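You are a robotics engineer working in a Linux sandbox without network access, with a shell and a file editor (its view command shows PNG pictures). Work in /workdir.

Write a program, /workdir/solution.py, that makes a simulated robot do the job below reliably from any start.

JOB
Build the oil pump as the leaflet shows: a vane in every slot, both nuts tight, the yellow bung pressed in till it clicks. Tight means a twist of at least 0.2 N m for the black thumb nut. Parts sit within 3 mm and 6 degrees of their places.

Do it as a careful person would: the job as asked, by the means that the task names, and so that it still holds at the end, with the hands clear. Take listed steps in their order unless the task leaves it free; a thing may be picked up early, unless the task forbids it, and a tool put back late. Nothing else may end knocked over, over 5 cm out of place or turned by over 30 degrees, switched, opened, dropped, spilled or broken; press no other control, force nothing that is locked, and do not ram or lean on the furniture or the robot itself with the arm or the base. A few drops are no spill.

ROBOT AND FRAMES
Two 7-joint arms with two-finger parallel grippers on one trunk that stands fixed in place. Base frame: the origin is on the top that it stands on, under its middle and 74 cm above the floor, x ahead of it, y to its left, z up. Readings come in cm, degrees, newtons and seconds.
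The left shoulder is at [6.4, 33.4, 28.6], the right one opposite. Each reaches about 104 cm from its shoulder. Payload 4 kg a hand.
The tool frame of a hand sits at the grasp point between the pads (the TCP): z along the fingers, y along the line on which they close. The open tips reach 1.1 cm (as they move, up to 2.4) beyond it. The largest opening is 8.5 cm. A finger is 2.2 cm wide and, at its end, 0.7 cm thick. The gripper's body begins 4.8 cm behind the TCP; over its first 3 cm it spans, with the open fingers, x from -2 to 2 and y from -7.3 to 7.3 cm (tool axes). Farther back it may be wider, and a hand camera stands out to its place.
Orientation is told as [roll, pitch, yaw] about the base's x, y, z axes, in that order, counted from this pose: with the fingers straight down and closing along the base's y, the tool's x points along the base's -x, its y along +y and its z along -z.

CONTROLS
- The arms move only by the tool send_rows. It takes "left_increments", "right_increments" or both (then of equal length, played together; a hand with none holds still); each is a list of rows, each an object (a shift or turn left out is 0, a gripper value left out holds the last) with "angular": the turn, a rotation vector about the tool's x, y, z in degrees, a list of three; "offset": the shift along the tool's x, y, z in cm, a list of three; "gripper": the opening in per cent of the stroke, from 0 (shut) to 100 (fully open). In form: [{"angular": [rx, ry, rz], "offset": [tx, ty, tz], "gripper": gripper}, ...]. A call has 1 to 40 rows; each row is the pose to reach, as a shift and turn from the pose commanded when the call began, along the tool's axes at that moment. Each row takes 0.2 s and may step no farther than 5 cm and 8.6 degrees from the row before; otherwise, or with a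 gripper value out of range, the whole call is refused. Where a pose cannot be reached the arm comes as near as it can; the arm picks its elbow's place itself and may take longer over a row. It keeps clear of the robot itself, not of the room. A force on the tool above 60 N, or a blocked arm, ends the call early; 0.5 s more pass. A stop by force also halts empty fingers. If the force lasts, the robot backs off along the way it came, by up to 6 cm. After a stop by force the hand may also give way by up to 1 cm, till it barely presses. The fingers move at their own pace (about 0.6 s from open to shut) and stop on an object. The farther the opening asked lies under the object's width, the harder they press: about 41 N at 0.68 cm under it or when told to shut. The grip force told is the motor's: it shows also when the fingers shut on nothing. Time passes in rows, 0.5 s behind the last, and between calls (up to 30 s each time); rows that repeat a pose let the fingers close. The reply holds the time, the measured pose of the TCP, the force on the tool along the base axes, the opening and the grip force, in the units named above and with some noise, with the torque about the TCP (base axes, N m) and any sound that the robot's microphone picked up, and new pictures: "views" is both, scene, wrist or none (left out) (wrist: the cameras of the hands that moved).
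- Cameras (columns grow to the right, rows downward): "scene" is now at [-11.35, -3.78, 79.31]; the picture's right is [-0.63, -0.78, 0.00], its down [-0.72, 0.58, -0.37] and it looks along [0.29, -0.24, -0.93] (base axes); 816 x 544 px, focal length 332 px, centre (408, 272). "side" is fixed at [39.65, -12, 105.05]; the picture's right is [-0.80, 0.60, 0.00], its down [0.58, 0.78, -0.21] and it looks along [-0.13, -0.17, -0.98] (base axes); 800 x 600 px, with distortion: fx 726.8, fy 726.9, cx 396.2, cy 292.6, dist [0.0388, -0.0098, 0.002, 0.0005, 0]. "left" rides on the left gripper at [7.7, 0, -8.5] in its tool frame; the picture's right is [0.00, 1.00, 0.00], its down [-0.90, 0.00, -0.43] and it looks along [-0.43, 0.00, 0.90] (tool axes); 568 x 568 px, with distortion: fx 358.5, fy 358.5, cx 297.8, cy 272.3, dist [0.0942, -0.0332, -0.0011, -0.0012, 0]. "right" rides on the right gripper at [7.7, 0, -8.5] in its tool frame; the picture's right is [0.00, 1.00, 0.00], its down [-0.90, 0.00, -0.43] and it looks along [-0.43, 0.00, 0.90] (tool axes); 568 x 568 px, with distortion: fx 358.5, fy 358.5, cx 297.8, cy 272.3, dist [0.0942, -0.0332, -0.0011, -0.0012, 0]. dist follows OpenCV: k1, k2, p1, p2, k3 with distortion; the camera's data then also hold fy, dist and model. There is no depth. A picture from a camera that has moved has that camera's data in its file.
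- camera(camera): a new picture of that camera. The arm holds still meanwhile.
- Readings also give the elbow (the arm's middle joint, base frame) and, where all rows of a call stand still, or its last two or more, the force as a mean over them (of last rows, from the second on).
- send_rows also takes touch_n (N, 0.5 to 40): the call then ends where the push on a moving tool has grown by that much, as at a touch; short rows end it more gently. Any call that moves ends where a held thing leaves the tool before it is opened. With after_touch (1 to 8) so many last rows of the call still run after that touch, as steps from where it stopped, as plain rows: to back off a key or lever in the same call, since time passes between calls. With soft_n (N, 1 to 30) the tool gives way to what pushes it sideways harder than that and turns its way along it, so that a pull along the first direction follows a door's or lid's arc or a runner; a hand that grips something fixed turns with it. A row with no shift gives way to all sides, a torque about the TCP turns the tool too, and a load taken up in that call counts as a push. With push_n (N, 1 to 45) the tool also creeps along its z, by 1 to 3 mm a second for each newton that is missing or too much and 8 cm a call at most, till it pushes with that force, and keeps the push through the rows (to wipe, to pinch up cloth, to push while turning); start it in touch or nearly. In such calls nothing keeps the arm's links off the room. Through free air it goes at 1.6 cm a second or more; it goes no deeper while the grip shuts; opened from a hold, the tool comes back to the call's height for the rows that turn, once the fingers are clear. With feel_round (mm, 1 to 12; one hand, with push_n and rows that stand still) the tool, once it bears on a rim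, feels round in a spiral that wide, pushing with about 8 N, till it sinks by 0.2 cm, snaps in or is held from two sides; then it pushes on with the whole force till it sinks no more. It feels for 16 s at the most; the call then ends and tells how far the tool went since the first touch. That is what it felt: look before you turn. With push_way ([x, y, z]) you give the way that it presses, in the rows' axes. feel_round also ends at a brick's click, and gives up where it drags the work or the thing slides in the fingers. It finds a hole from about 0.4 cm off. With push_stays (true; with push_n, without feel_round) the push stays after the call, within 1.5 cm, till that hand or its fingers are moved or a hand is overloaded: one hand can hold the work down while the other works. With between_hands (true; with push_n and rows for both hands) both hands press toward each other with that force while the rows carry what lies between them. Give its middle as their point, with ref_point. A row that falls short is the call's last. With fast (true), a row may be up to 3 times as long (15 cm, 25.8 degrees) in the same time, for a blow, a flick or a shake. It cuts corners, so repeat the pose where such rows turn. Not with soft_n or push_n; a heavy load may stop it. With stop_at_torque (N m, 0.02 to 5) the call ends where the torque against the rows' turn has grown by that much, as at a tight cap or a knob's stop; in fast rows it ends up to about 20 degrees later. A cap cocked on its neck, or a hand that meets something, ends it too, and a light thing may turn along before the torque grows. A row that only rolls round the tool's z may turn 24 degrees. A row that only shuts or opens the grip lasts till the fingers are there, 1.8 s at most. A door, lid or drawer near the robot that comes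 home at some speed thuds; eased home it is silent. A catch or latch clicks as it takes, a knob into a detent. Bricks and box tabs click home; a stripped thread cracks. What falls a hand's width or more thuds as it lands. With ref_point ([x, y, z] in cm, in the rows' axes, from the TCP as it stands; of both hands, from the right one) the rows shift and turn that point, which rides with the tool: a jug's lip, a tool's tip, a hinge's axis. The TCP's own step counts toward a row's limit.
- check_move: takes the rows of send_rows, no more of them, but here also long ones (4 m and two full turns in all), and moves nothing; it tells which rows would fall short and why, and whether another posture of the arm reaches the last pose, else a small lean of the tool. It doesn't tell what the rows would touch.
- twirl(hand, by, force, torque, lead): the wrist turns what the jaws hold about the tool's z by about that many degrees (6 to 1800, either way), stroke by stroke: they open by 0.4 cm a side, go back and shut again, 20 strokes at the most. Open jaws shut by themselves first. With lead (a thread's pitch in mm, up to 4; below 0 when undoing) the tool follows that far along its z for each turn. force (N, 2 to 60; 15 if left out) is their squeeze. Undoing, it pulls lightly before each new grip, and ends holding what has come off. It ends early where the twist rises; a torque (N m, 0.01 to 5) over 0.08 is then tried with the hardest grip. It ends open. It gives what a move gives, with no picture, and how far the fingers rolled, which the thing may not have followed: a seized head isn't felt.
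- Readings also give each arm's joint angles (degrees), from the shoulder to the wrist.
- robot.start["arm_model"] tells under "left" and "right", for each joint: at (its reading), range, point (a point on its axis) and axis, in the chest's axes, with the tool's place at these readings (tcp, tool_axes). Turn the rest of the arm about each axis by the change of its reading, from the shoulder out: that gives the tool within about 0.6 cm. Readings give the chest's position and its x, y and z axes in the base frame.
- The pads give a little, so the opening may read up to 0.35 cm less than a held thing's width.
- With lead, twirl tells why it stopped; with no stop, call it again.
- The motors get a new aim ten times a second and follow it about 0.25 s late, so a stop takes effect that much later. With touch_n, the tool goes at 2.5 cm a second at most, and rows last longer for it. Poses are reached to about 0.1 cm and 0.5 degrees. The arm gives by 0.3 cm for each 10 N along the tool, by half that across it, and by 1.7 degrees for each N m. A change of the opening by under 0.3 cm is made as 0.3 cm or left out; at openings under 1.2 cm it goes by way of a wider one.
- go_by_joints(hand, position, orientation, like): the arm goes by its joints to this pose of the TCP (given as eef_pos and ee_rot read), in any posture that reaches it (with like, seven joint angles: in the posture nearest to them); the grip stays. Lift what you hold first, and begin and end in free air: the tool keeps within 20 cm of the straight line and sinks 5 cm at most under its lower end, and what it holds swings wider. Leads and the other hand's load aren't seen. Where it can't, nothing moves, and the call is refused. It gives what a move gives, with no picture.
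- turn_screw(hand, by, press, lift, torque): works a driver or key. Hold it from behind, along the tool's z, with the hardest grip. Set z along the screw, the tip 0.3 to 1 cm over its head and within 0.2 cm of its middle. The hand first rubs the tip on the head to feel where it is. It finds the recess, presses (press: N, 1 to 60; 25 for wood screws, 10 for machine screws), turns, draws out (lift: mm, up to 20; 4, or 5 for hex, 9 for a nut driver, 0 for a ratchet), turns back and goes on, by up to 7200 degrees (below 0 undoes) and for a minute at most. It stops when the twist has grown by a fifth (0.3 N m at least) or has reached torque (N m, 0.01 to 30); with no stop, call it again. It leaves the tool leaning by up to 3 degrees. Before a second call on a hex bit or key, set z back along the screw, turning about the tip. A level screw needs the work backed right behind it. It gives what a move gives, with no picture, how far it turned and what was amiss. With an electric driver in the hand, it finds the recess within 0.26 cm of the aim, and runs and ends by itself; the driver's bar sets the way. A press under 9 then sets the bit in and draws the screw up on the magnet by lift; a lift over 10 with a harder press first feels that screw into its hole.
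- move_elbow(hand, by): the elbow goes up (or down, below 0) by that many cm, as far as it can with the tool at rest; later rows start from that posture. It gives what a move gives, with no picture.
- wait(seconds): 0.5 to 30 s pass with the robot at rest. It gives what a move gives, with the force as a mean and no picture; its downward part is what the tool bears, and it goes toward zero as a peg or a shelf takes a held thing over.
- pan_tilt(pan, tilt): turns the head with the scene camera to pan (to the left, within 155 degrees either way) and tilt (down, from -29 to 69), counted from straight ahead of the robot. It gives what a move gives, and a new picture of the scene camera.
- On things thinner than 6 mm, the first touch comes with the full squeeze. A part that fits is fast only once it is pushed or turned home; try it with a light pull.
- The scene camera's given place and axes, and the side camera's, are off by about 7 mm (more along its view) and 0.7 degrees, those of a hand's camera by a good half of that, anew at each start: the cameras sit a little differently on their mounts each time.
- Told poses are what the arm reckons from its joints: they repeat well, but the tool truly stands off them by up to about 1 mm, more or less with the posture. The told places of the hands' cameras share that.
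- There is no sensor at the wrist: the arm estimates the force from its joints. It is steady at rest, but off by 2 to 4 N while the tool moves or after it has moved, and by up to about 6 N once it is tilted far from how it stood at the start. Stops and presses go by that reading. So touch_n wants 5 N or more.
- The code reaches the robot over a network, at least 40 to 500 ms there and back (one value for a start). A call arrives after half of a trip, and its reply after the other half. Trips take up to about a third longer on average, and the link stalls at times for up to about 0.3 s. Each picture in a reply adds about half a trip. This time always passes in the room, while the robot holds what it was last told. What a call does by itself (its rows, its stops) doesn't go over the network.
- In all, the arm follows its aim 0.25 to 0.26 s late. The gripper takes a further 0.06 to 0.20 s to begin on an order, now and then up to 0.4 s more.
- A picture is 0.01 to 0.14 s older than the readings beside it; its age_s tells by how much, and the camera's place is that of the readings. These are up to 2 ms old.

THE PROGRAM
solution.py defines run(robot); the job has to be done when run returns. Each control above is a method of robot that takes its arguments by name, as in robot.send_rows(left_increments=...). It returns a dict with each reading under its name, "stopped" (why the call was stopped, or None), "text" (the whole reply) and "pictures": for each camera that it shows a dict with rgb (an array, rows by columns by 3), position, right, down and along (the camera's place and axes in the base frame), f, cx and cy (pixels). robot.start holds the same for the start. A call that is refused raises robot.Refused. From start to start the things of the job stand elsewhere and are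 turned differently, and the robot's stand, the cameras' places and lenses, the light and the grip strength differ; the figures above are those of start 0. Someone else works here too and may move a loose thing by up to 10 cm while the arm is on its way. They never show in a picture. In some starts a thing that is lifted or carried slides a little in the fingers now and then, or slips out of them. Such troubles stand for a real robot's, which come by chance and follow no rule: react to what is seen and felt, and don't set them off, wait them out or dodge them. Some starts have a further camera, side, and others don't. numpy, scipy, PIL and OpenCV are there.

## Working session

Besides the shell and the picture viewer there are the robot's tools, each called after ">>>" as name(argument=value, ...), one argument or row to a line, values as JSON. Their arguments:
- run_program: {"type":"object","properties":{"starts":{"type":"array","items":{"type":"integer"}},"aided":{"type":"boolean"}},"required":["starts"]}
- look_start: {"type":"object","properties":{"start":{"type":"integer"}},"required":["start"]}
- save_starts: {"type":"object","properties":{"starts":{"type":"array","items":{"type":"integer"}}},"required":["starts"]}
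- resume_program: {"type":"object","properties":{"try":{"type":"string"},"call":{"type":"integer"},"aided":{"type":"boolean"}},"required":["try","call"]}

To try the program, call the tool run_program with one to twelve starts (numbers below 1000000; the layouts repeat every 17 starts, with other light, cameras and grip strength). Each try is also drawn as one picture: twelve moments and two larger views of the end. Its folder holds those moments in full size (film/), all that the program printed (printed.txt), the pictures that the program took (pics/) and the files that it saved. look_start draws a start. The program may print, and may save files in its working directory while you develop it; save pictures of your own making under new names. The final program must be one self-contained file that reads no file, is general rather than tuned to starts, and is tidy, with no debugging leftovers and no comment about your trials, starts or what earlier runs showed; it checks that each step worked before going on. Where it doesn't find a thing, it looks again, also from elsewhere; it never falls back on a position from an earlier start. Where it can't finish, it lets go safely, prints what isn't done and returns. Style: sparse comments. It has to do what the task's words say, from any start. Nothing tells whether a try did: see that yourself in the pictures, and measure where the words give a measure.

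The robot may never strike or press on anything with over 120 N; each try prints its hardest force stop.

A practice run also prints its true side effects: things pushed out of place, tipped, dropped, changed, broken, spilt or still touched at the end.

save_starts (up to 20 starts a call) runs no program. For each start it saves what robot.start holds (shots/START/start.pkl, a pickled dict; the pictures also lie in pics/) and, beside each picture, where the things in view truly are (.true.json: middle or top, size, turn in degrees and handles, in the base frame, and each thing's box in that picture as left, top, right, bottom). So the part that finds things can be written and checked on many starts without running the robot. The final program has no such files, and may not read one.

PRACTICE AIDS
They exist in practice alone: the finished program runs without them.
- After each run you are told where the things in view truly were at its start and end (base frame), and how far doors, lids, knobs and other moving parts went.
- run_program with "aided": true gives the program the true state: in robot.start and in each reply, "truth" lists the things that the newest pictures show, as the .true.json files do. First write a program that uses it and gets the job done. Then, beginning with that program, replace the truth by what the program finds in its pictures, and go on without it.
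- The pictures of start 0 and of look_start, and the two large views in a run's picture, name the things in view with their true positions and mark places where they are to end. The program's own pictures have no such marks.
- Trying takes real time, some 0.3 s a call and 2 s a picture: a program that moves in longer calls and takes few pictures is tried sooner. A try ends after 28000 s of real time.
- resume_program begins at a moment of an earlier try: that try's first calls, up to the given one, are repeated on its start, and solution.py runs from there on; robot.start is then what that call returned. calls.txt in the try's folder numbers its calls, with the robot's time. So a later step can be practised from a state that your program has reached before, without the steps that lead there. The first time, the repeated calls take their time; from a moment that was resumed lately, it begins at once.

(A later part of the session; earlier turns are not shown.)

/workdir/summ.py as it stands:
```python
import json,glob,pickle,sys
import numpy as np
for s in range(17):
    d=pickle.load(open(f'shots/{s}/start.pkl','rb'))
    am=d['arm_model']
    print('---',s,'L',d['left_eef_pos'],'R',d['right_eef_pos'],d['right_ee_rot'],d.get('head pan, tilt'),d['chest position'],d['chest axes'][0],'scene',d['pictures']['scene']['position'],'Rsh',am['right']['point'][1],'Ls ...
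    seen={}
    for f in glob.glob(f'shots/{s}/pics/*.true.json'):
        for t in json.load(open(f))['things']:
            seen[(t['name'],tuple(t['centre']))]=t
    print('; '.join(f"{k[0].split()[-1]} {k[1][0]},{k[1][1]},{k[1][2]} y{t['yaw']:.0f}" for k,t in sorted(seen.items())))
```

View /workdir/m1.png

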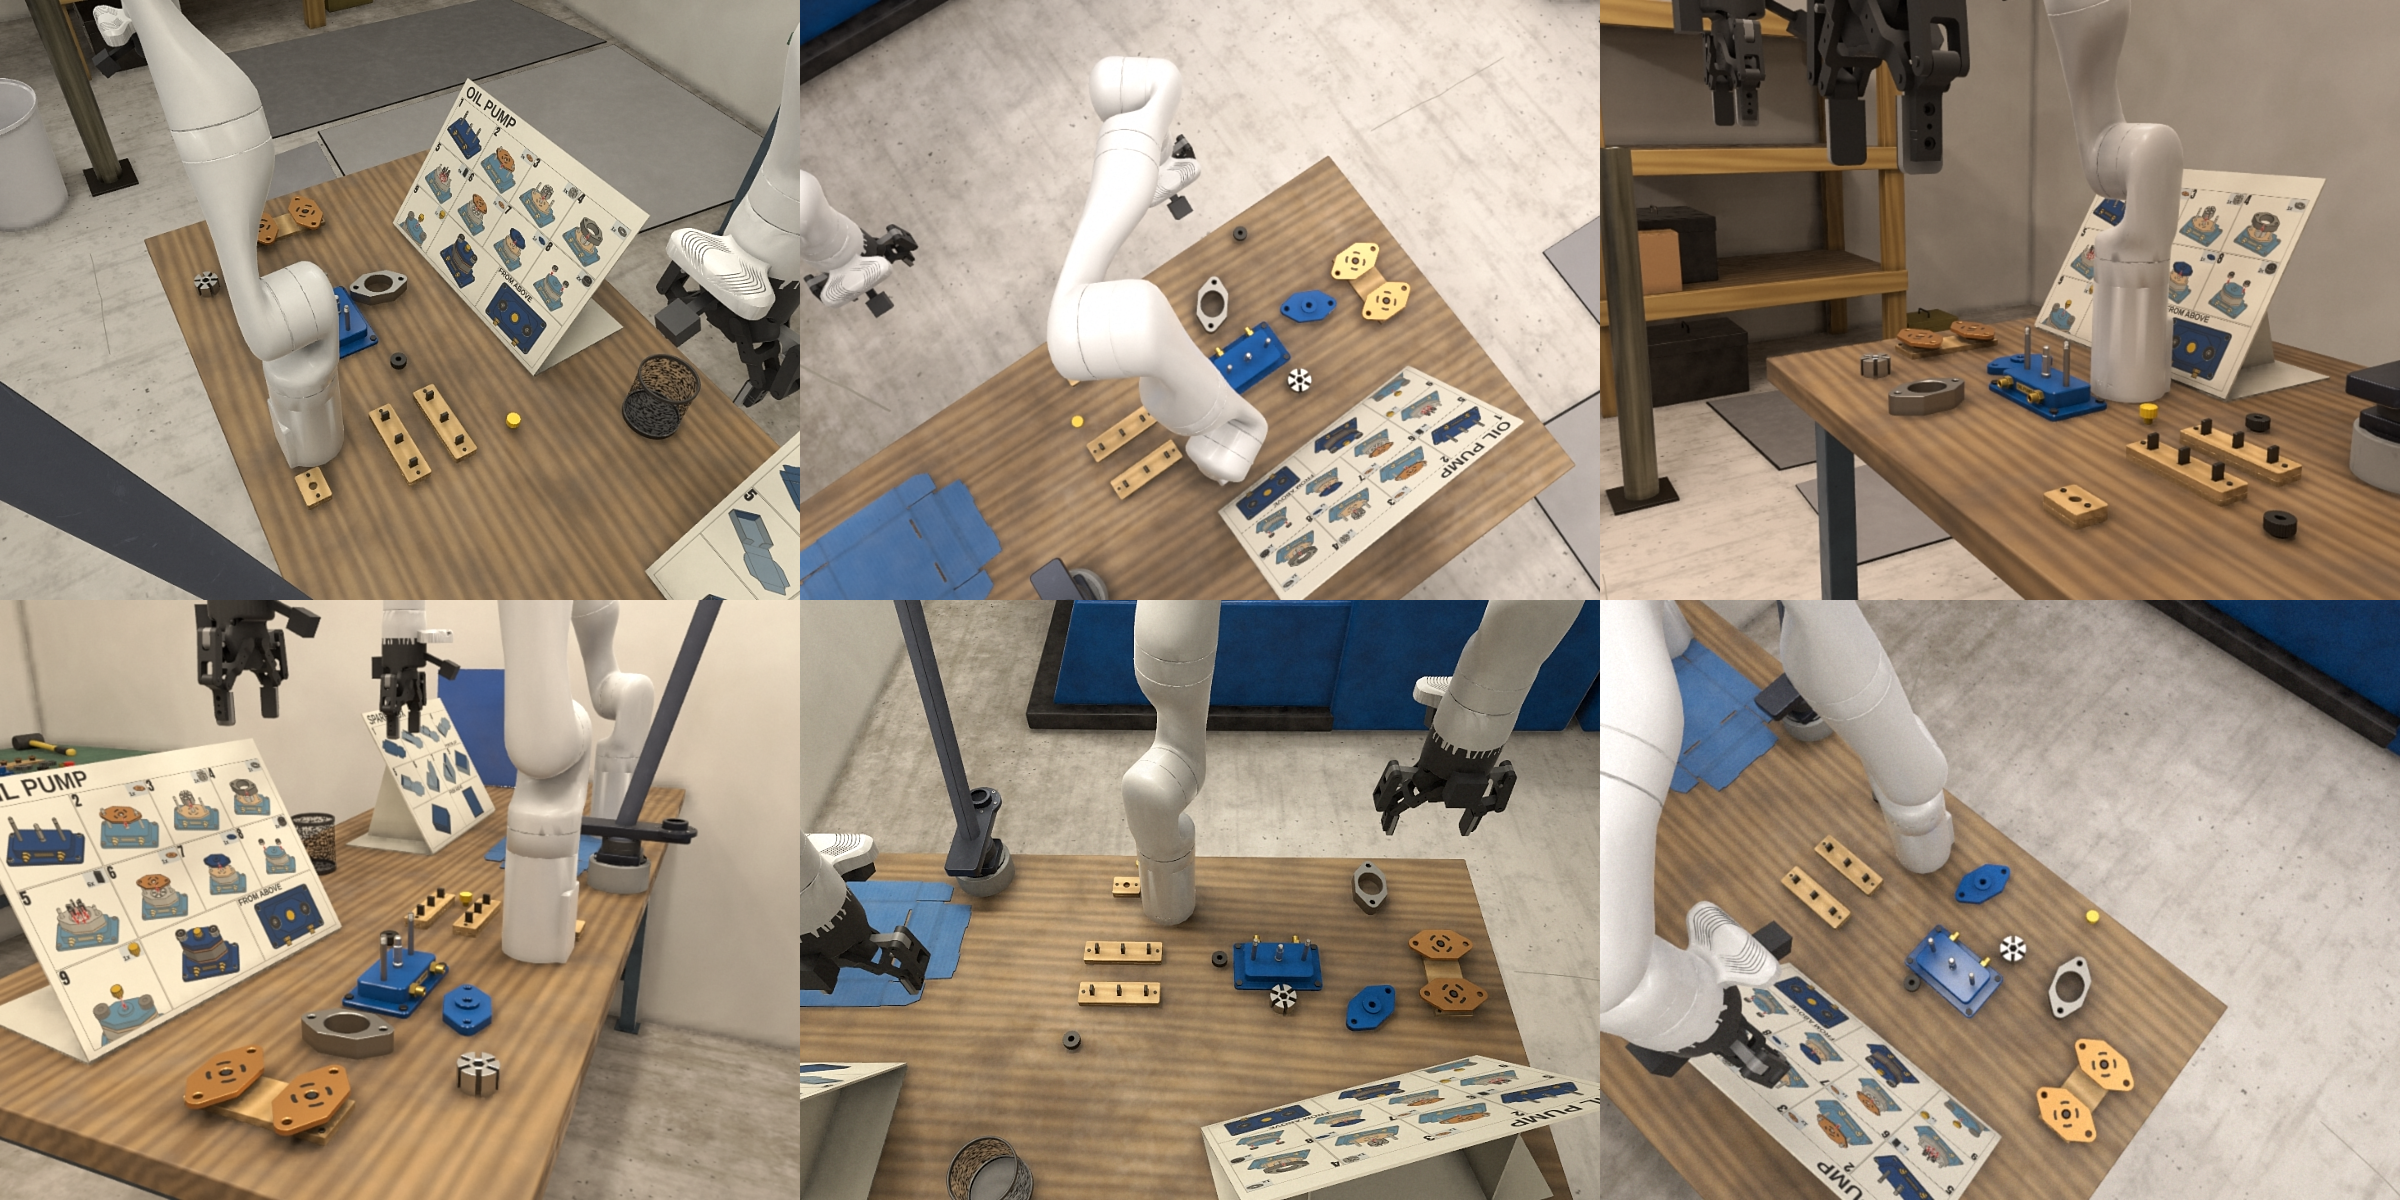

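View /workdir/m2.png

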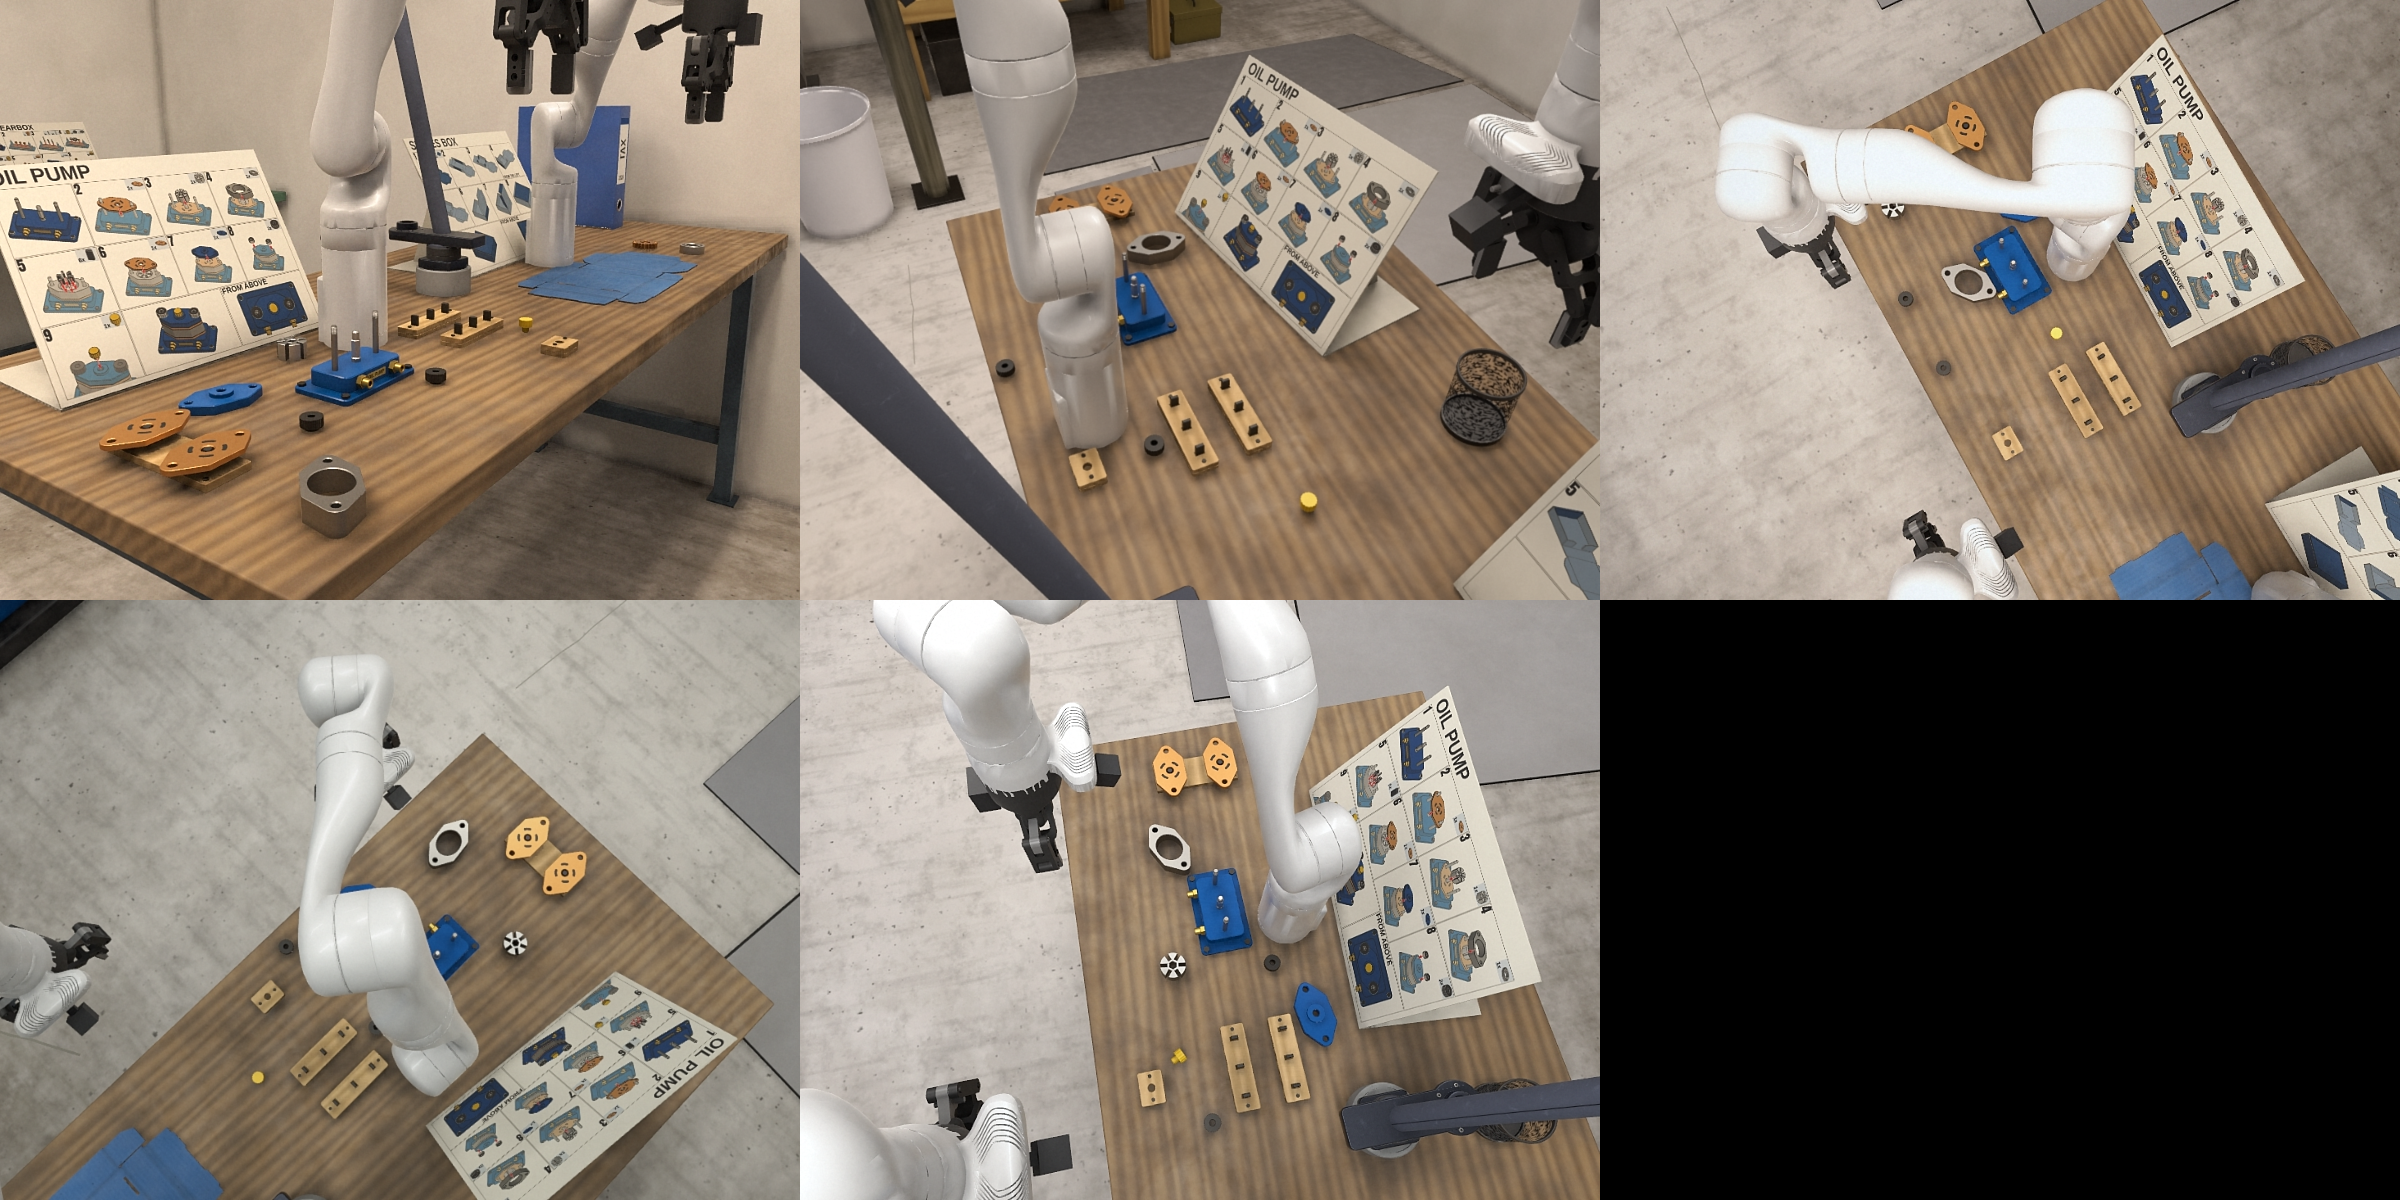

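```bash
cd /workdir; sed -i "s/y{t\['yaw'\]:.0f}/y{t.get('yaw',999):.0f}{' t%d'%t['tilt'] if t.get('tilt') else ''}/; s/{k\[0\].split()\[-1\]}/{k[0].split()[-1]}/" summ.py; sed -i "s/seen\[(t\['name'\],tuple(t\['centre'\]))\]=t/if 'vane' not in t['name'] or t['centre'][2]!=1.8 or 1: seen[(t['name'],tuple(t['centre']))]=t/" summ.py; python3 summ.py | sed 's/,1.8 y-180//g; s/,1.8 y0//g' | tail -26; cat shots/*/pics/*.true.json | grep -o '"name": "[^"]*"' | sort | uniq -c
python3 - <<'E'
import cv2,numpy as np
a=cv2.imread('/workdir/shots/9/pics/000_side.png')[130:470,0:350]
b=cv2.imread('/workdir/shots/12/pics/000_side.png')[130:470,0:350]
cv2.imwrite('/workdir/t.png',cv2.resize(np.hstack([a,b]),None,fx=2.8,fy=2.8,interpolation=cv2.INTER_CUBIC))
E
```

```text
--- 4 L [45.71, -4.65, 38.11] R [38.32, -44.85, 32.28] [0.0, 0.0, 0.2] None [-0.01, 0.01, 28.57] [1.0, 0.0004, 0.0] scene [-23.38 -15.16  91.77] Rsh [6.41, -33.35, 0.0] Lsh [6.38, 33.38, 0.0] ['scene', 'right', 'left', 'side']
nut 17.6,-11.4,0.8 y80; nut 25.7,-32.7,0.8 y-42; ring 30.8,-73.6,1.2 y82; plate 11.0,-72.5,2.2 y90; plate 20.0,-72.5,2.2 y90; bung 28.3,-38.7,1.0 y-138; cover 16.6,-58.6,0.9 y97; rotor 8.7,-52.7,1.2 y46; vane 11.0,-25.2; vane 11.0,-21.0; vane 11.0,-16.8; vane 18.5,-25.2; vane 18.5,-21.0; vane 18.5,-16.8; ear 30.9,13.2,0.2 y999
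--- 5 L [45.96, -0.28, 37.74] R [46.55, -51.05, 32.52] [0.0, 0.0, 0.0] None [0.01, -0.01, 28.58] [1.0, 0.0, 0.0] scene [  68.63 -100.24   72.48] Rsh [6.04, -33.54, 0.0] Lsh [6.32, 33.43, 0.0] ['scene', 'right', 'left', 'side']
nut 16.9,-32.6,0.8 y84; nut 36.0,-15.8,0.8 y-153; ring 33.2,-63.0,1.2 y-94; plate 11.0,-72.5,2.2 y90; plate 20.0,-72.5,2.2 y90; bung 7.2,-43.9,1.0 y-128; cover 25.6,-30.3,0.9 y67; rotor 26.2,-46.2,1.2 y1; vane 11.0,-25.2; vane 11.0,-21.0; vane 11.0,-16.8; vane 18.5,-25.2; vane 18.5,-21.0; vane 18.5,-16.8; ear 30.9,13.2,0.2 y999
--- 6 L [6.52, 79.99, 27.99] R [37.53, 2.96, 34.61] [0.0, -0.1, 0.0] None [0.0, 0.01, 28.59] [1.0, -0.0002, 0.0] scene [74.84 20.05 86.32] Rsh [6.41, -33.35, 0.0] Lsh [5.46, 32.96, 0.0] ['scene', 'right', 'left', 'side']
nut 5.7,53.7,0.8 y25; nut 23.3,38.8,0.8 y92; ring 27.7,54.2,1.2 y167; pot 52.0,13.0,4.9 y-90; plate 15.0,77.5,2.2 y-90; plate 24.0,77.5,2.2 y-90; bung 32.9,21.1,1.0 y144; cover 9.1,43.1,0.9 y4; rotor 1.8,68.9,1.2 y-143; vane 16.5,21.8; vane 16.5,26.0; vane 16.5,30.2; vane 24.0,21.8; vane 24.0,26.0; vane 24.0,30.2; ear 23.9,-8.2,0.2 y999
--- 7 L [54.07, -5.25, 29.43] R [43.21, -45.45, 28.07] [0.1, 0.0, 0.0] None [-0.01, -0.0, 28.61] [1.0, 0.0004, 0.0] scene [ 51.18 -94.5   89.18] Rsh [6.24, -33.48, 0.0] Lsh [6.34, 33.41, 0.0] ['scene', 'right', 'left', 'side']
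nut 22.9,-34.5,0.8 y128; nut 36.5,-58.8,0.8 y137; ring 28.2,-46.7,1.2 y-39; plate 11.0,-72.5,2.2 y90; plate 20.0,-72.5,2.2 y90; bung 24.4,-15.7,1.0 y-71; cover 18.3,-60.9,0.9 y-117; rotor 8.4,-51.4,1.2 y148; vane 11.0,-25.2; vane 11.0,-21.0; vane 11.0,-16.8; vane 18.5,-25.2; vane 18.5,-21.0; vane 18.5,-16.8; ear 30.9,13.2,0.2 y999
--- 8 L [54.37, -0.07, 31.76] R [47.92, -51.15, 33.78] [-0.1, -0.1, 0.0] None [-0.01, -0.0, 28.56] [1.0, 0.0, 0.0] scene [  9.87  46.61 113.37] Rsh [6.07, -33.53, 0.0] Lsh [6.27, 33.47, 0.0] ['scene', 'right', 'left', 'side']
nut 2.7,-15.4,0.8 y63; nut 19.9,1.1,0.8 y176; ring 29.9,-41.6,1.2 y3; plate 11.0,-62.5,2.2 y90; plate 20.0,-62.5,2.2 y90; bung 11.5,-23.2,1.0 y-125; cover 12.1,-48.0,0.9 y-3; rotor 29.9,-56.5,1.2 y-175; vane 11.0,-15.2; vane 11.0,-11.0; vane 11.0,-6.8; vane 18.5,-15.2; vane 18.5,-11.0; vane 18.5,-6.8
--- 9 L [38.56, 49.44, 31.74] R [37.09, 5.89, 25.16] [-0.1, 0.1, 0.0] None [0.0, -0.0, 28.58] [1.0, -0.0002, 0.0] scene [ 15.19  73.18 104.21] Rsh [6.43, -33.33, 0.0] Lsh [6.01, 33.54, 0.0] ['scene', 'right', 'left', 'side']
nut 12.2,12.3,0.8 y7; nut 25.0,39.0,0.8 y-13; ring 18.2,64.9,1.2 y-175; pot 52.0,13.0,4.9 y-90; plate 15.0,77.5,2.2 y-90; plate 24.0,77.5,2.2 y-90; bung 20.3,20.3,1.0 y-160; cover 8.7,53.8,0.9 y-72; leaflet 46.0,56.6,13.3 y-98; rotor 3.4,66.7,1.2 y109; vane 16.5,21.8; vane 16.5,26.0; vane 16.5,30.2; vane 24.0,21.8; vane 24.0,26.0; vane 24.0,30.2
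--- 10 L [16.79, 66.24, 32.56] R [37.47, 3.05, 29.25] [0.0, 0.0, 0.0] None [0.0, -0.0, 28.58] [1.0, -0.0002, 0.0] scene [  5.85 -17.34  91.02] Rsh [6.4, -33.35, 0.0] Lsh [5.54, 33.29, 0.0] ['scene', 'right', 'left', 'side']
nut 17.6,41.7,0.8 y-123; nut 31.8,19.5,0.8 y107; ring 2.8,68.1,1.2 y-3; pot 52.0,13.0,4.9 y-90; plate 15.0,77.5,2.2 y-90; plate 24.0,77.5,2.2 y-90; bung -1.7,27.9,1.0 y82; cover 25.7,65.0,0.9 y131; rotor 24.8,51.4,1.2 y-53; vane 16.5,21.8; vane 16.5,26.0; vane 16.5,30.2; vane 24.0,21.8; vane 24.0,26.0; vane 24.0,30.2; ear 23.9,-8.2,0.2 y999
--- 11 L [42.06, 46.5, 35.64] R [37.28, 5.44, 25.21] [0.1, 0.0, 0.0] None [0.01, 0.01, 28.56] [1.0, 0.0, 0.0] scene [-30.2   89.46  84.44] Rsh [6.41, -33.35, 0.0] Lsh [6.18, 33.51, 0.0] ['scene', 'right', 'left', 'side']
nut 3.7,20.8,0.8 y141; nut 24.3,47.6,0.8 y-69; ring 9.1,66.6,1.2 y16; pot 52.0,13.0,4.9 y-90; plate 15.0,77.5,2.2 y-90; plate 24.0,77.5,2.2 y-90; bung -2.3,62.3,1.0 y116; cover 4.6,45.0,0.9 y161; leaflet 42.9,52.0,13.3 y-87; rotor 10.1,56.1,1.2 y159; vane 16.5,21.8; vane 16.5,26.0; vane 16.5,30.2; vane 24.0,21.8; vane 24.0,26.0; vane 24.0,30.2
--- 12 L [45.3, -8.25, 31.75] R [40.79, -47.62, 35.48] [0.0, 0.0, 0.1] None [-0.0, -0.01, 28.58] [1.0, 0.0004, 0.0] scene [ 26.7  -64.25 104.62] Rsh [6.17, -33.51, 0.0] Lsh [6.36, 33.4, 0.0] ['scene', 'right', 'left', 'side']
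nut 21.3,-59.5,0.8 y-103; nut 24.5,-40.4,0.8 y-105; ring 33.5,-70.6,1.2 y136; plate 11.0,-72.5,2.2 y90; plate 20.0,-72.5,2.2 y90; bung 24.0,-14.8,1.0 y7; cover 8.1,-60.2,0.9 y74; rotor 3.2,-43.4,1.2 y175; vane 11.0,-25.2; vane 11.0,-21.0; vane 11.0,-16.8; vane 18.5,-25.2; vane 18.5,-21.0; vane 18.5,-16.8; wall 21.0,8.3,0.2 y999; ear 30.9,13.2,0.2 y999
--- 13 L [6.2, 67.6, 36.03] R [37.52, 2.57, 36.16] [0.0, -0.1, -0.1] None [-0.02, 0.01, 28.59] [1.0, -0.0002, 0.0] scene [87.15 51.33 77.4 ] Rsh [6.41, -33.35, 0.0] Lsh [5.46, 33.04, 0.0] ['scene', 'right', 'left', 'side']
nut -2.8,46.2,0.8 y59; nut 11.8,25.4,0.8 y84; leaflet 44.9,-25.0,13.3 y-90; ring 26.5,62.9,1.2 y-4; pot 52.0,13.0,4.9 y-90; plate 15.0,77.5,2.2 y-90; plate 24.0,77.5,2.2 y-90; bung 25.5,10.3,1.0 y16; cover 11.9,63.6,0.9 y-140; rotor 10.6,44.1,1.2 y-89; vane 16.5,21.8; vane 16.5,26.0; vane 16.5,30.2; vane 24.0,21.8; vane 24.0,26.0; vane 24.0,30.2
--- 14 L [45.94, -2.11, 38.19] R [40.82, -46.18, 33.91] [0.0, 0.0, 0.0] [-65.5, 68.7] [-0.0, 0.0, 28.58] [1.0, 0.0004, 0.0] scene [-13.56  -5.37  79.25] Rsh [6.21, -33.5, 0.0] Lsh [6.36, 33.4, 0.0] ['scene', 'right', 'left', 'side']
nut 35.3,-40.5,0.8 y76; nut 35.3,-26.8,0.8 y-150; ring 24.4,-37.5,1.2 y127; plate 11.0,-62.5,2.2 y90; plate 20.0,-62.5,2.2 y90; bung 15.6,-22.4,1.0 y67; cover 9.9,-45.6,0.9 y136; rotor 29.4,-56.0,1.2 y-79; vane 11.0,-15.2; vane 11.0,-11.0; vane 11.0,-6.8; vane 18.5,-15.2; vane 18.5,-11.0; vane 18.5,-6.8
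--- 15 L [45.52, -6.7, 37.83] R [41.55, -53.22, 27.46] [0.0, -0.1, 0.1] None [0.01, -0.02, 28.59] [1.0, 0.0004, 0.0] scene [ 57.39 -97.41  81.67] Rsh [5.97, -33.54, 0.0] Lsh [6.4, 33.36, 0.0] ['scene', 'right', 'left', 'side']
nut 15.2,-30.2,0.8 y-113; nut 36.1,-28.6,0.8 y-178; ring 29.2,-61.9,1.2 y98; plate 11.0,-72.5,2.2 y90; plate 20.0,-72.5,2.2 y90; bung 23.2,-10.3,1.0 y-74; cover 33.2,-43.5,0.9 y-128; rotor 8.5,-57.4,1.2 y-98; vane 11.0,-25.2; vane 11.0,-21.0; vane 11.0,-16.8; vane 18.5,-25.2; vane 18.5,-21.0; vane 18.5,-16.8
--- 16 L [45.8, -3.98, 38.17] R [37.39, -39.35, 33.24] [-0.1, 0.0, 0.1] [-44.7, 60.6] [-0.0, 0.0, 28.58] [1.0, 0.0004, 0.0] scene [-11.03  -4.93  80.16] Rsh [6.52, -32.87, 0.0] Lsh [6.32, 33.43, 0.0] ['scene', 'right', 'left', 'side']
nut 10.0,-25.6,0.8 y63; nut 24.1,-4.1,0.8 y-158; ring 22.7,-48.0,1.2 y-62; plate 11.0,-62.5,2.2 y90; plate 20.0,-62.5,2.2 y90; bung 27.4,-14.0,1.0 y-64 t90; cover 5.3,-16.6,0.9 y98; rotor 25.7,-27.9,1.2 y-8; vane 11.0,-15.2; vane 11.0,-11.0; vane 11.0,-6.8; vane 18.5,-15.2; vane 18.5,-11.0; vane 18.5,-6.8
    136 "name": "black thumb nut"
      8 "name": "box leaflet"
     68 "name": "cam ring"
     28 "name": "pen pot"
    136 "name": "port plate"
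     68 "name": "priming bung"
     68 "name": "pump cover"
     16 "name": "pump leaflet"
     68 "name": "pump rotor"
    408 "name": "pump vane"
      4 "name": "spares box inner wall"
      8 "name": "spares box left front ear"
     16 "name": "spares box right front ear"
```

View /workdir/t.png

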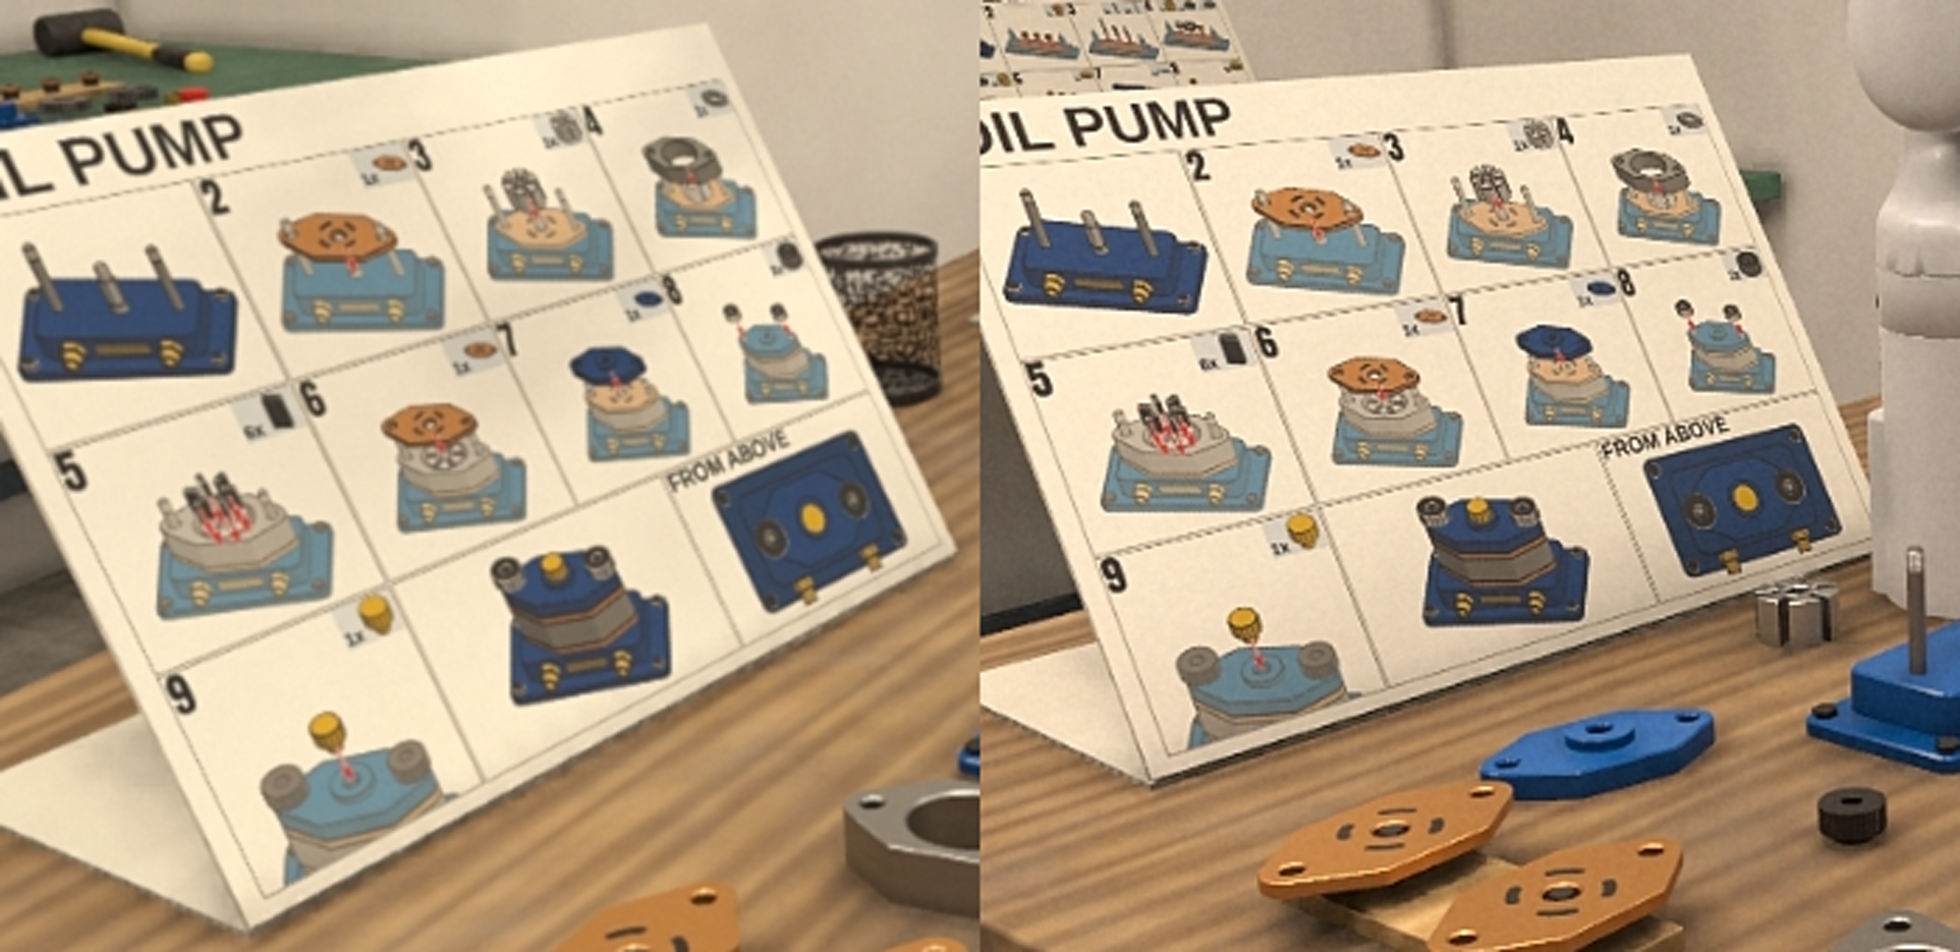

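```bash
cd /workdir; python3 - <<'E'
import cv2,numpy as np,pickle
ims=[]
for s in range(17):
    d=pickle.load(open(f'shots/{s}/start.pkl','rb'))
    p=d['pictures']['scene']; print(s,p['rgb'].shape,p['f'],p.get('dist'),d['pictures']['right']['rgb'].shape,d['pictures']['right']['f'],d['pictures']['right'].get('dist'),d['pictures']['left']['rgb'].shape,d['pictures']['left']['f'])
    im=cv2.imread(f'shots/{s}/pics/000_scene.png'); h,w=im.shape[:2]; k=min(600/w,400/h)
    im=cv2.resize(im,None,fx=k,fy=k,interpolation=cv2.INTER_AREA); c=np.zeros((400,600,3),np.uint8); c[:im.shape[0],:im.shape[1]]=im[:400,:600]
    cv2.putText(c,str(s),(5,30),0,1,(0,0,255),2); ims.append(c)
ims=ims[1:]
cv2.imwrite('m0.png',np.vstack([np.hstack(ims[i*4:i*4+4]) for i in range(4)]))
E
```

```text
0 (544, 816, 3) 332.5 None (568, 568, 3) 358.5 [ 0.0942 -0.0332 -0.0011 -0.0012  0.    ] (568, 568, 3) 358.5
1 (544, 816, 3) 622.9 None (568, 568, 3) 358.5 [ 0.0942 -0.0332 -0.0011 -0.0012  0.    ] (568, 568, 3) 358.5
2 (544, 816, 3) 675.6 None (568, 568, 3) 358.5 [ 0.0942 -0.0332 -0.0011 -0.0012  0.    ] (568, 568, 3) 358.5
3 (544, 816, 3) 622.3 None (568, 568, 3) 358.5 [ 0.0942 -0.0332 -0.0011 -0.0012  0.    ] (568, 568, 3) 358.5
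4 (544, 816, 3) 566.8 None (568, 568, 3) 358.5 [ 0.0942 -0.0332 -0.0011 -0.0012  0.    ] (568, 568, 3) 358.5
5 (544, 816, 3) 682.8 None (568, 568, 3) 358.5 [ 0.0942 -0.0332 -0.0011 -0.0012  0.    ] (568, 568, 3) 358.5
6 (544, 816, 3) 703.1 None (568, 568, 3) 358.5 [ 0.0942 -0.0332 -0.0011 -0.0012  0.    ] (568, 568, 3) 358.5
7 (544, 816, 3) 625.6 None (568, 568, 3) 358.5 [ 0.0942 -0.0332 -0.0011 -0.0012  0.    ] (568, 568, 3) 358.5
8 (544, 816, 3) 747.3 None (568, 568, 3) 358.5 [ 0.0942 -0.0332 -0.0011 -0.0012  0.    ] (568, 568, 3) 358.5
9 (544, 816, 3) 587.4 None (568, 568, 3) 358.5 [ 0.0942 -0.0332 -0.0011 -0.0012  0.    ] (568, 568, 3) 358.5
10 (544, 816, 3) 683.9 None (568, 568, 3) 358.5 [ 0.0942 -0.0332 -0.0011 -0.0012  0.    ] (568, 568, 3) 358.5
11 (544, 816, 3) 667.1 None (568, 568, 3) 358.5 [ 0.0942 -0.0332 -0.0011 -0.0012  0.    ] (568, 568, 3) 358.5
12 (544, 816, 3) 587.3 None (568, 568, 3) 358.5 [ 0.0942 -0.0332 -0.0011 -0.0012  0.    ] (568, 568, 3) 358.5
13 (544, 816, 3) 631.6 None (568, 568, 3) 358.5 [ 0.0942 -0.0332 -0.0011 -0.0012  0.    ] (568, 568, 3) 358.5
14 (544, 816, 3) 325.3 None (568, 568, 3) 358.5 [ 0.0942 -0.0332 -0.0011 -0.0012  0.    ] (568, 568, 3) 358.5
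15 (544, 816, 3) 641.9 None (568, 568, 3) 358.5 [ 0.0942 -0.0332 -0.0011 -0.0012  0.    ] (568, 568, 3) 358.5
16 (544, 816, 3) 385.6 None (568, 568, 3) 358.5 [ 0.0942 -0.0332 -0.0011 -0.0012  0.    ] (568, 568, 3) 358.5
```

View /workdir/m0.png

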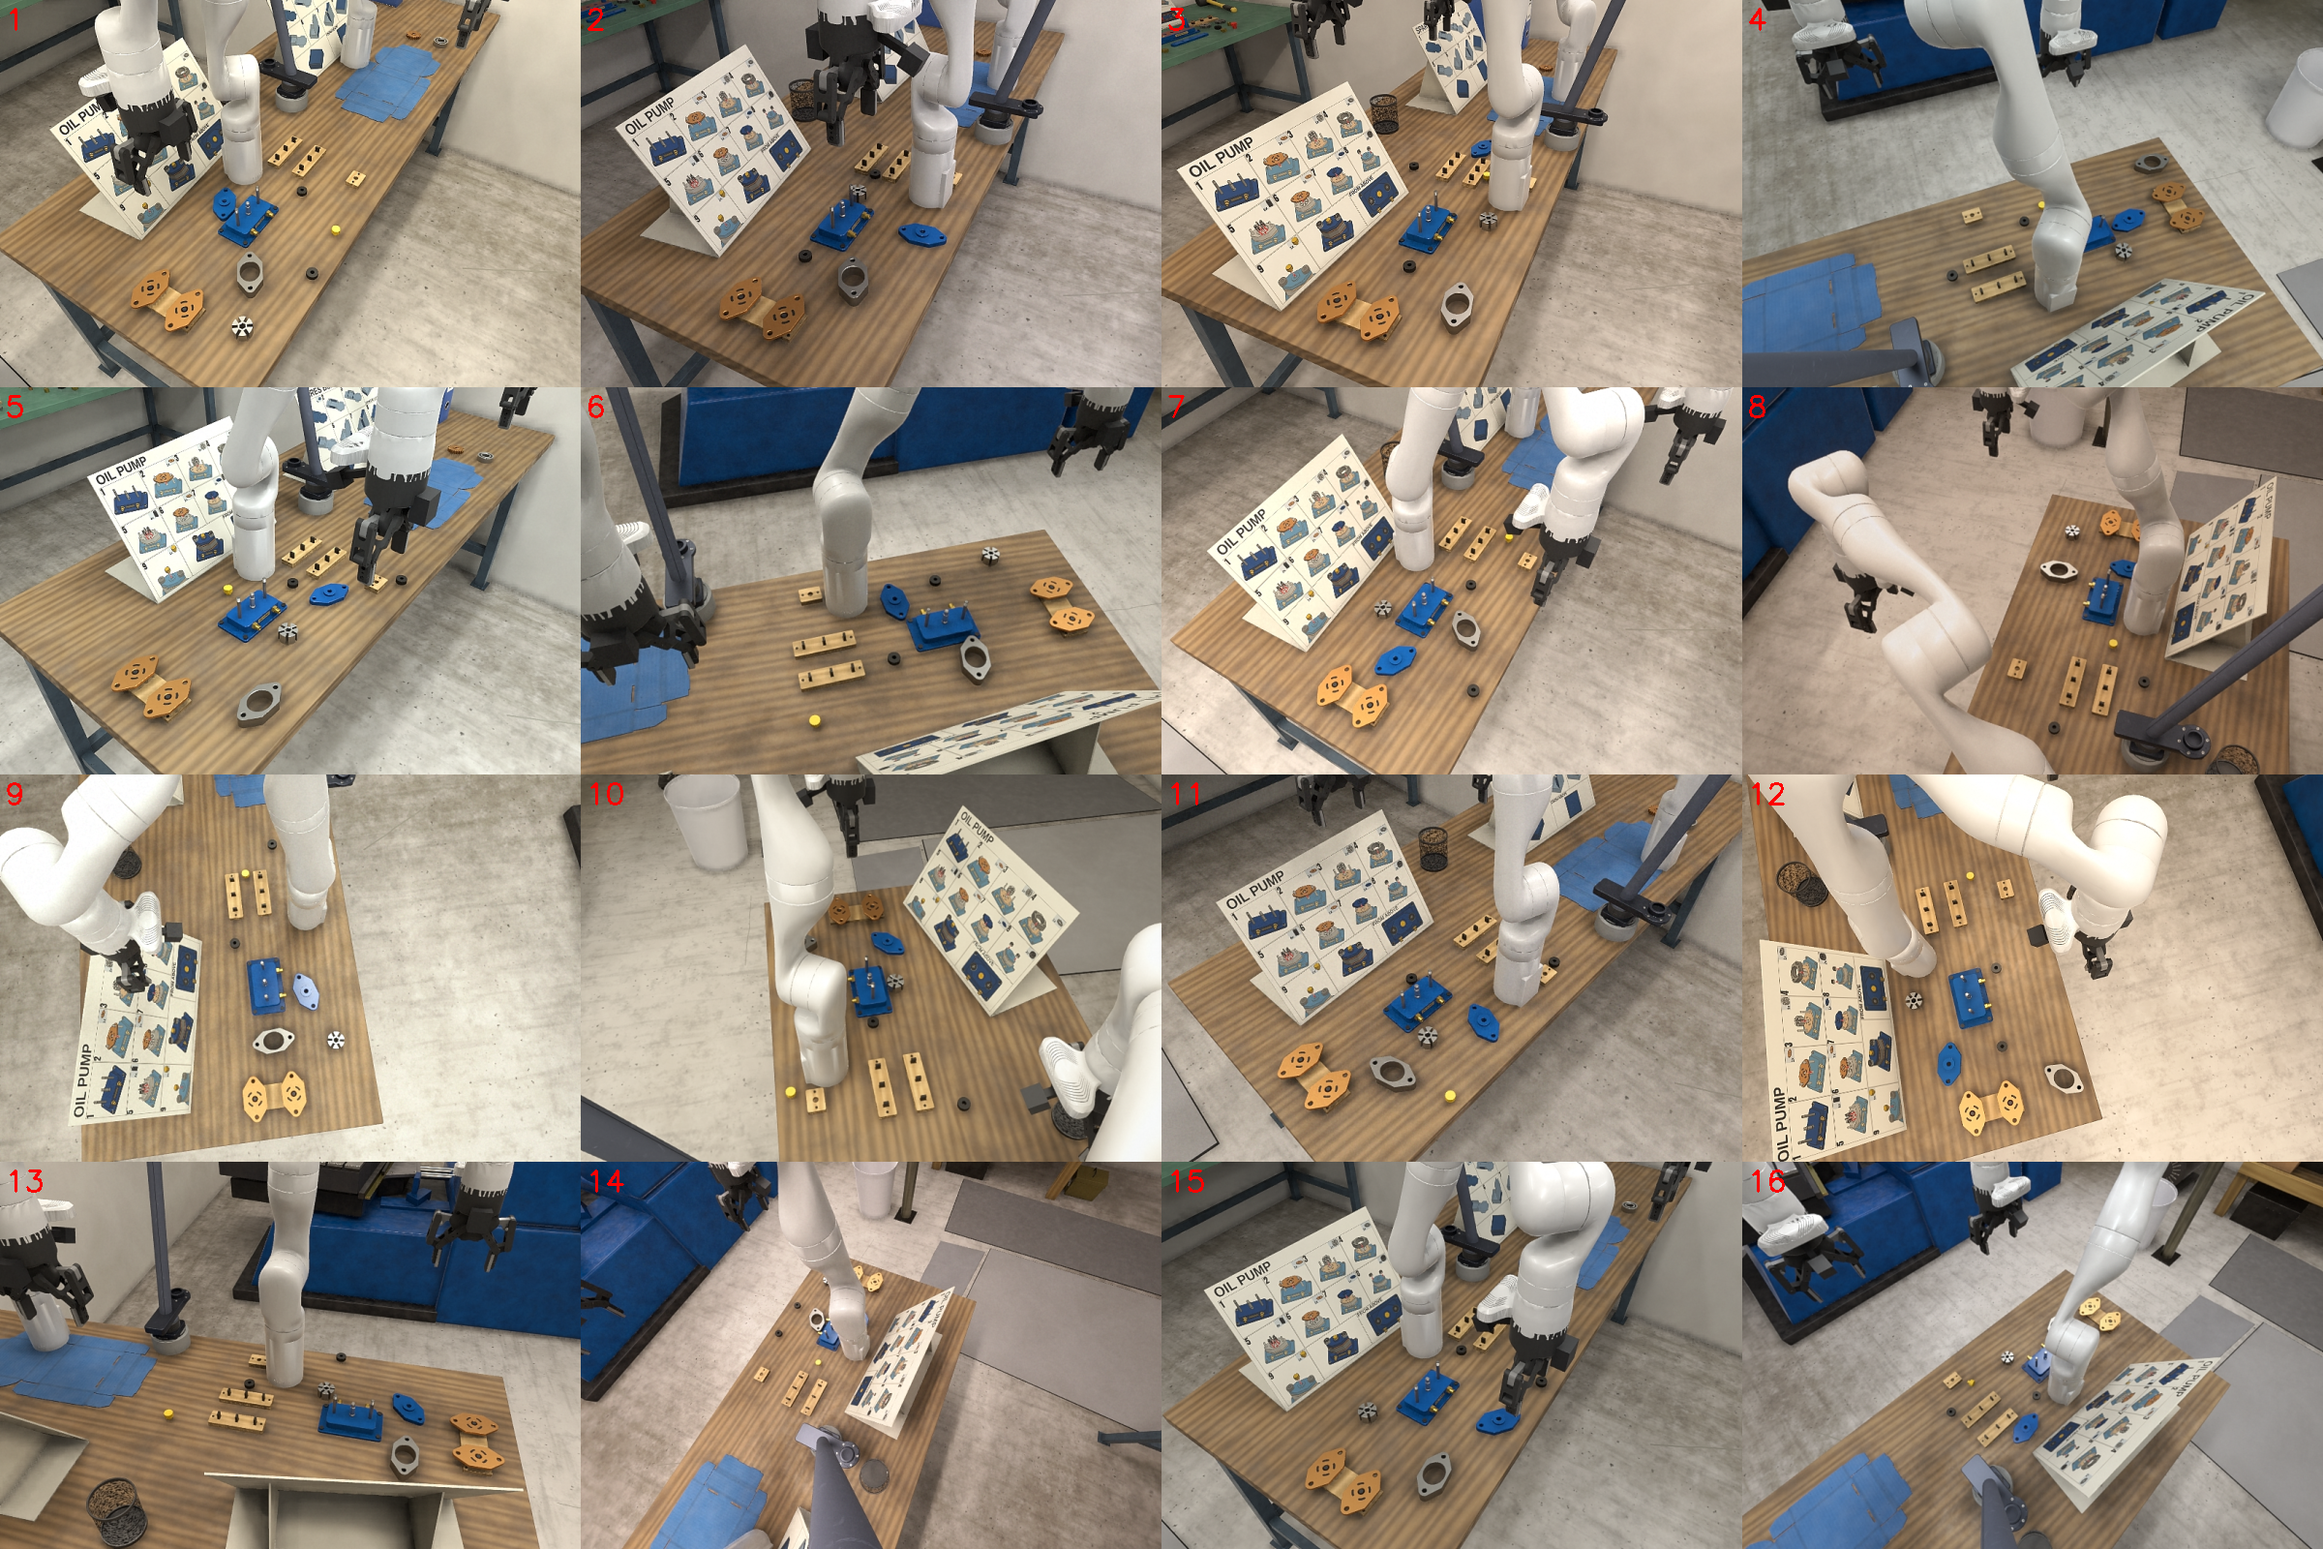

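```bash
mkdir -p /workdir/dev; cd /workdir; cat > dev/k0.py <<'E'
import pickle,numpy as np,cv2
from scipy.spatial.transform import Rotation as Ro
def ray(p,uv):
    K=np.array([[p['f'],0,p['cx']],[0,p.get('fy',p['f']),p['cy']],[0,0,1]])
    d=p.get('dist'); d=np.zeros(5) if d is None else np.array(d)
    x=cv2.undistortPoints(np.array([[uv]],float),K,d)[0,0]
    return np.array(p['position']), x[0]*p['right']+x[1]*p['down']+p['along']
def onz(p,uv,z):
    o,d=ray(p,uv); return o+d*(z-o[2])/d[2]
for s,uv,ref in((0,(424,216),((415,137),(9.7,-47.2))),(1,(392,273),((196,359),(31.6,-69.3))),(2,(408,316),((343,279),(20.2,40.9)))):
    d=pickle.load(open(f'shots/{s}/start.pkl','rb')); p=d['pictures']['side']
    print(s,onz(p,uv,4),onz(p,ref[0],2.4),ref[1])
# zero-pose model
for s in (0,2,7):
  d=pickle.load(open(f'shots/{s}/start.pkl','rb'))
  for h in('left','right'):
    m=d['arm_model'][h]; P=np.array(m['point']);A=np.array(m['axis']);A/=np.linalg.norm(A,axis=1)[:,None];tcp=np.array(m['tcp']);T=np.array(m['tool_axes'])
    for i in range(7):
        R=Ro.from_rotvec(-A[i]*np.radians(m['at'][i])).as_matrix()
        P[i+1:]=(P[i+1:]-P[i])@R.T+P[i];A[i+1:]=A[i+1:]@R.T;tcp=R@(tcp-P[i])+P[i];T=T@R.T
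    np.set_printoptions(precision=3,suppress=True,linewidth=200)
    if s==0: print(h);print(np.hstack([P,A]));
    print(tcp,T.ravel())
E
python3 dev/k0.py
```

```text
0 [ 16.3776942  -36.55435879   4.        ] [  9.5496792 -47.7700416   2.4      ] (9.7, -47.2)
1 [ 16.76963142 -46.56925449   4.        ] [ 31.76798477 -69.93778875   2.4       ] (31.6, -69.3)
2 [18.78273376 51.62074623  4.        ] [20.45019957 41.52119583  2.4       ] (20.2, 40.9)
left
[[  6.     33.    -12.83    0.      0.     -1.   ]
 [  6.001  33.538   0.     -0.      1.      0.   ]
 [  6.005  34.176  21.039   0.     -0.      1.   ]
 [  6.005  33.533  42.076  -0.      1.     -0.   ]
 [  6.009  32.898  62.921   0.      0.      1.   ]
 [  6.007  32.878  73.508  -0.      1.     -0.   ]
 [  6.01   32.863  90.248   0.      0.      1.   ]]
[  6.011  32.864 104.458] [-1. -0.  0.  0. -1.  0.  0.  0.  1.]
right
[[  6.    -33.    -12.83    0.      0.      1.   ]
 [  6.004 -33.535   0.      0.      1.      0.   ]
 [  5.994 -34.177  21.041   0.     -0.     -1.   ]
 [  5.995 -33.54   42.077  -0.      1.     -0.   ]
 [  5.992 -32.9    62.915   0.      0.     -1.   ]
 [  5.995 -32.878  73.511  -0.      1.      0.   ]
 [  5.99  -32.868  90.251   0.      0.     -1.   ]]
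[  5.993 -32.874 104.461] [-1. -0. -0.  0. -1. -0. -0. -0.  1.]
[  6.006  32.851 104.472] [-1.  0. -0. -0. -1. -0. -0. -0.  1.]
[  6.019 -32.865 104.467] [-1.  0.  0. -0. -1. -0.  0. -0.  1.]
[  5.995  32.871 104.468] [-1.  0.  0. -0. -1.  0.  0.  0.  1.]
[  6.002 -32.866 104.466] [-1.  0.  0. -0. -1. -0.  0. -0.  1.]
```

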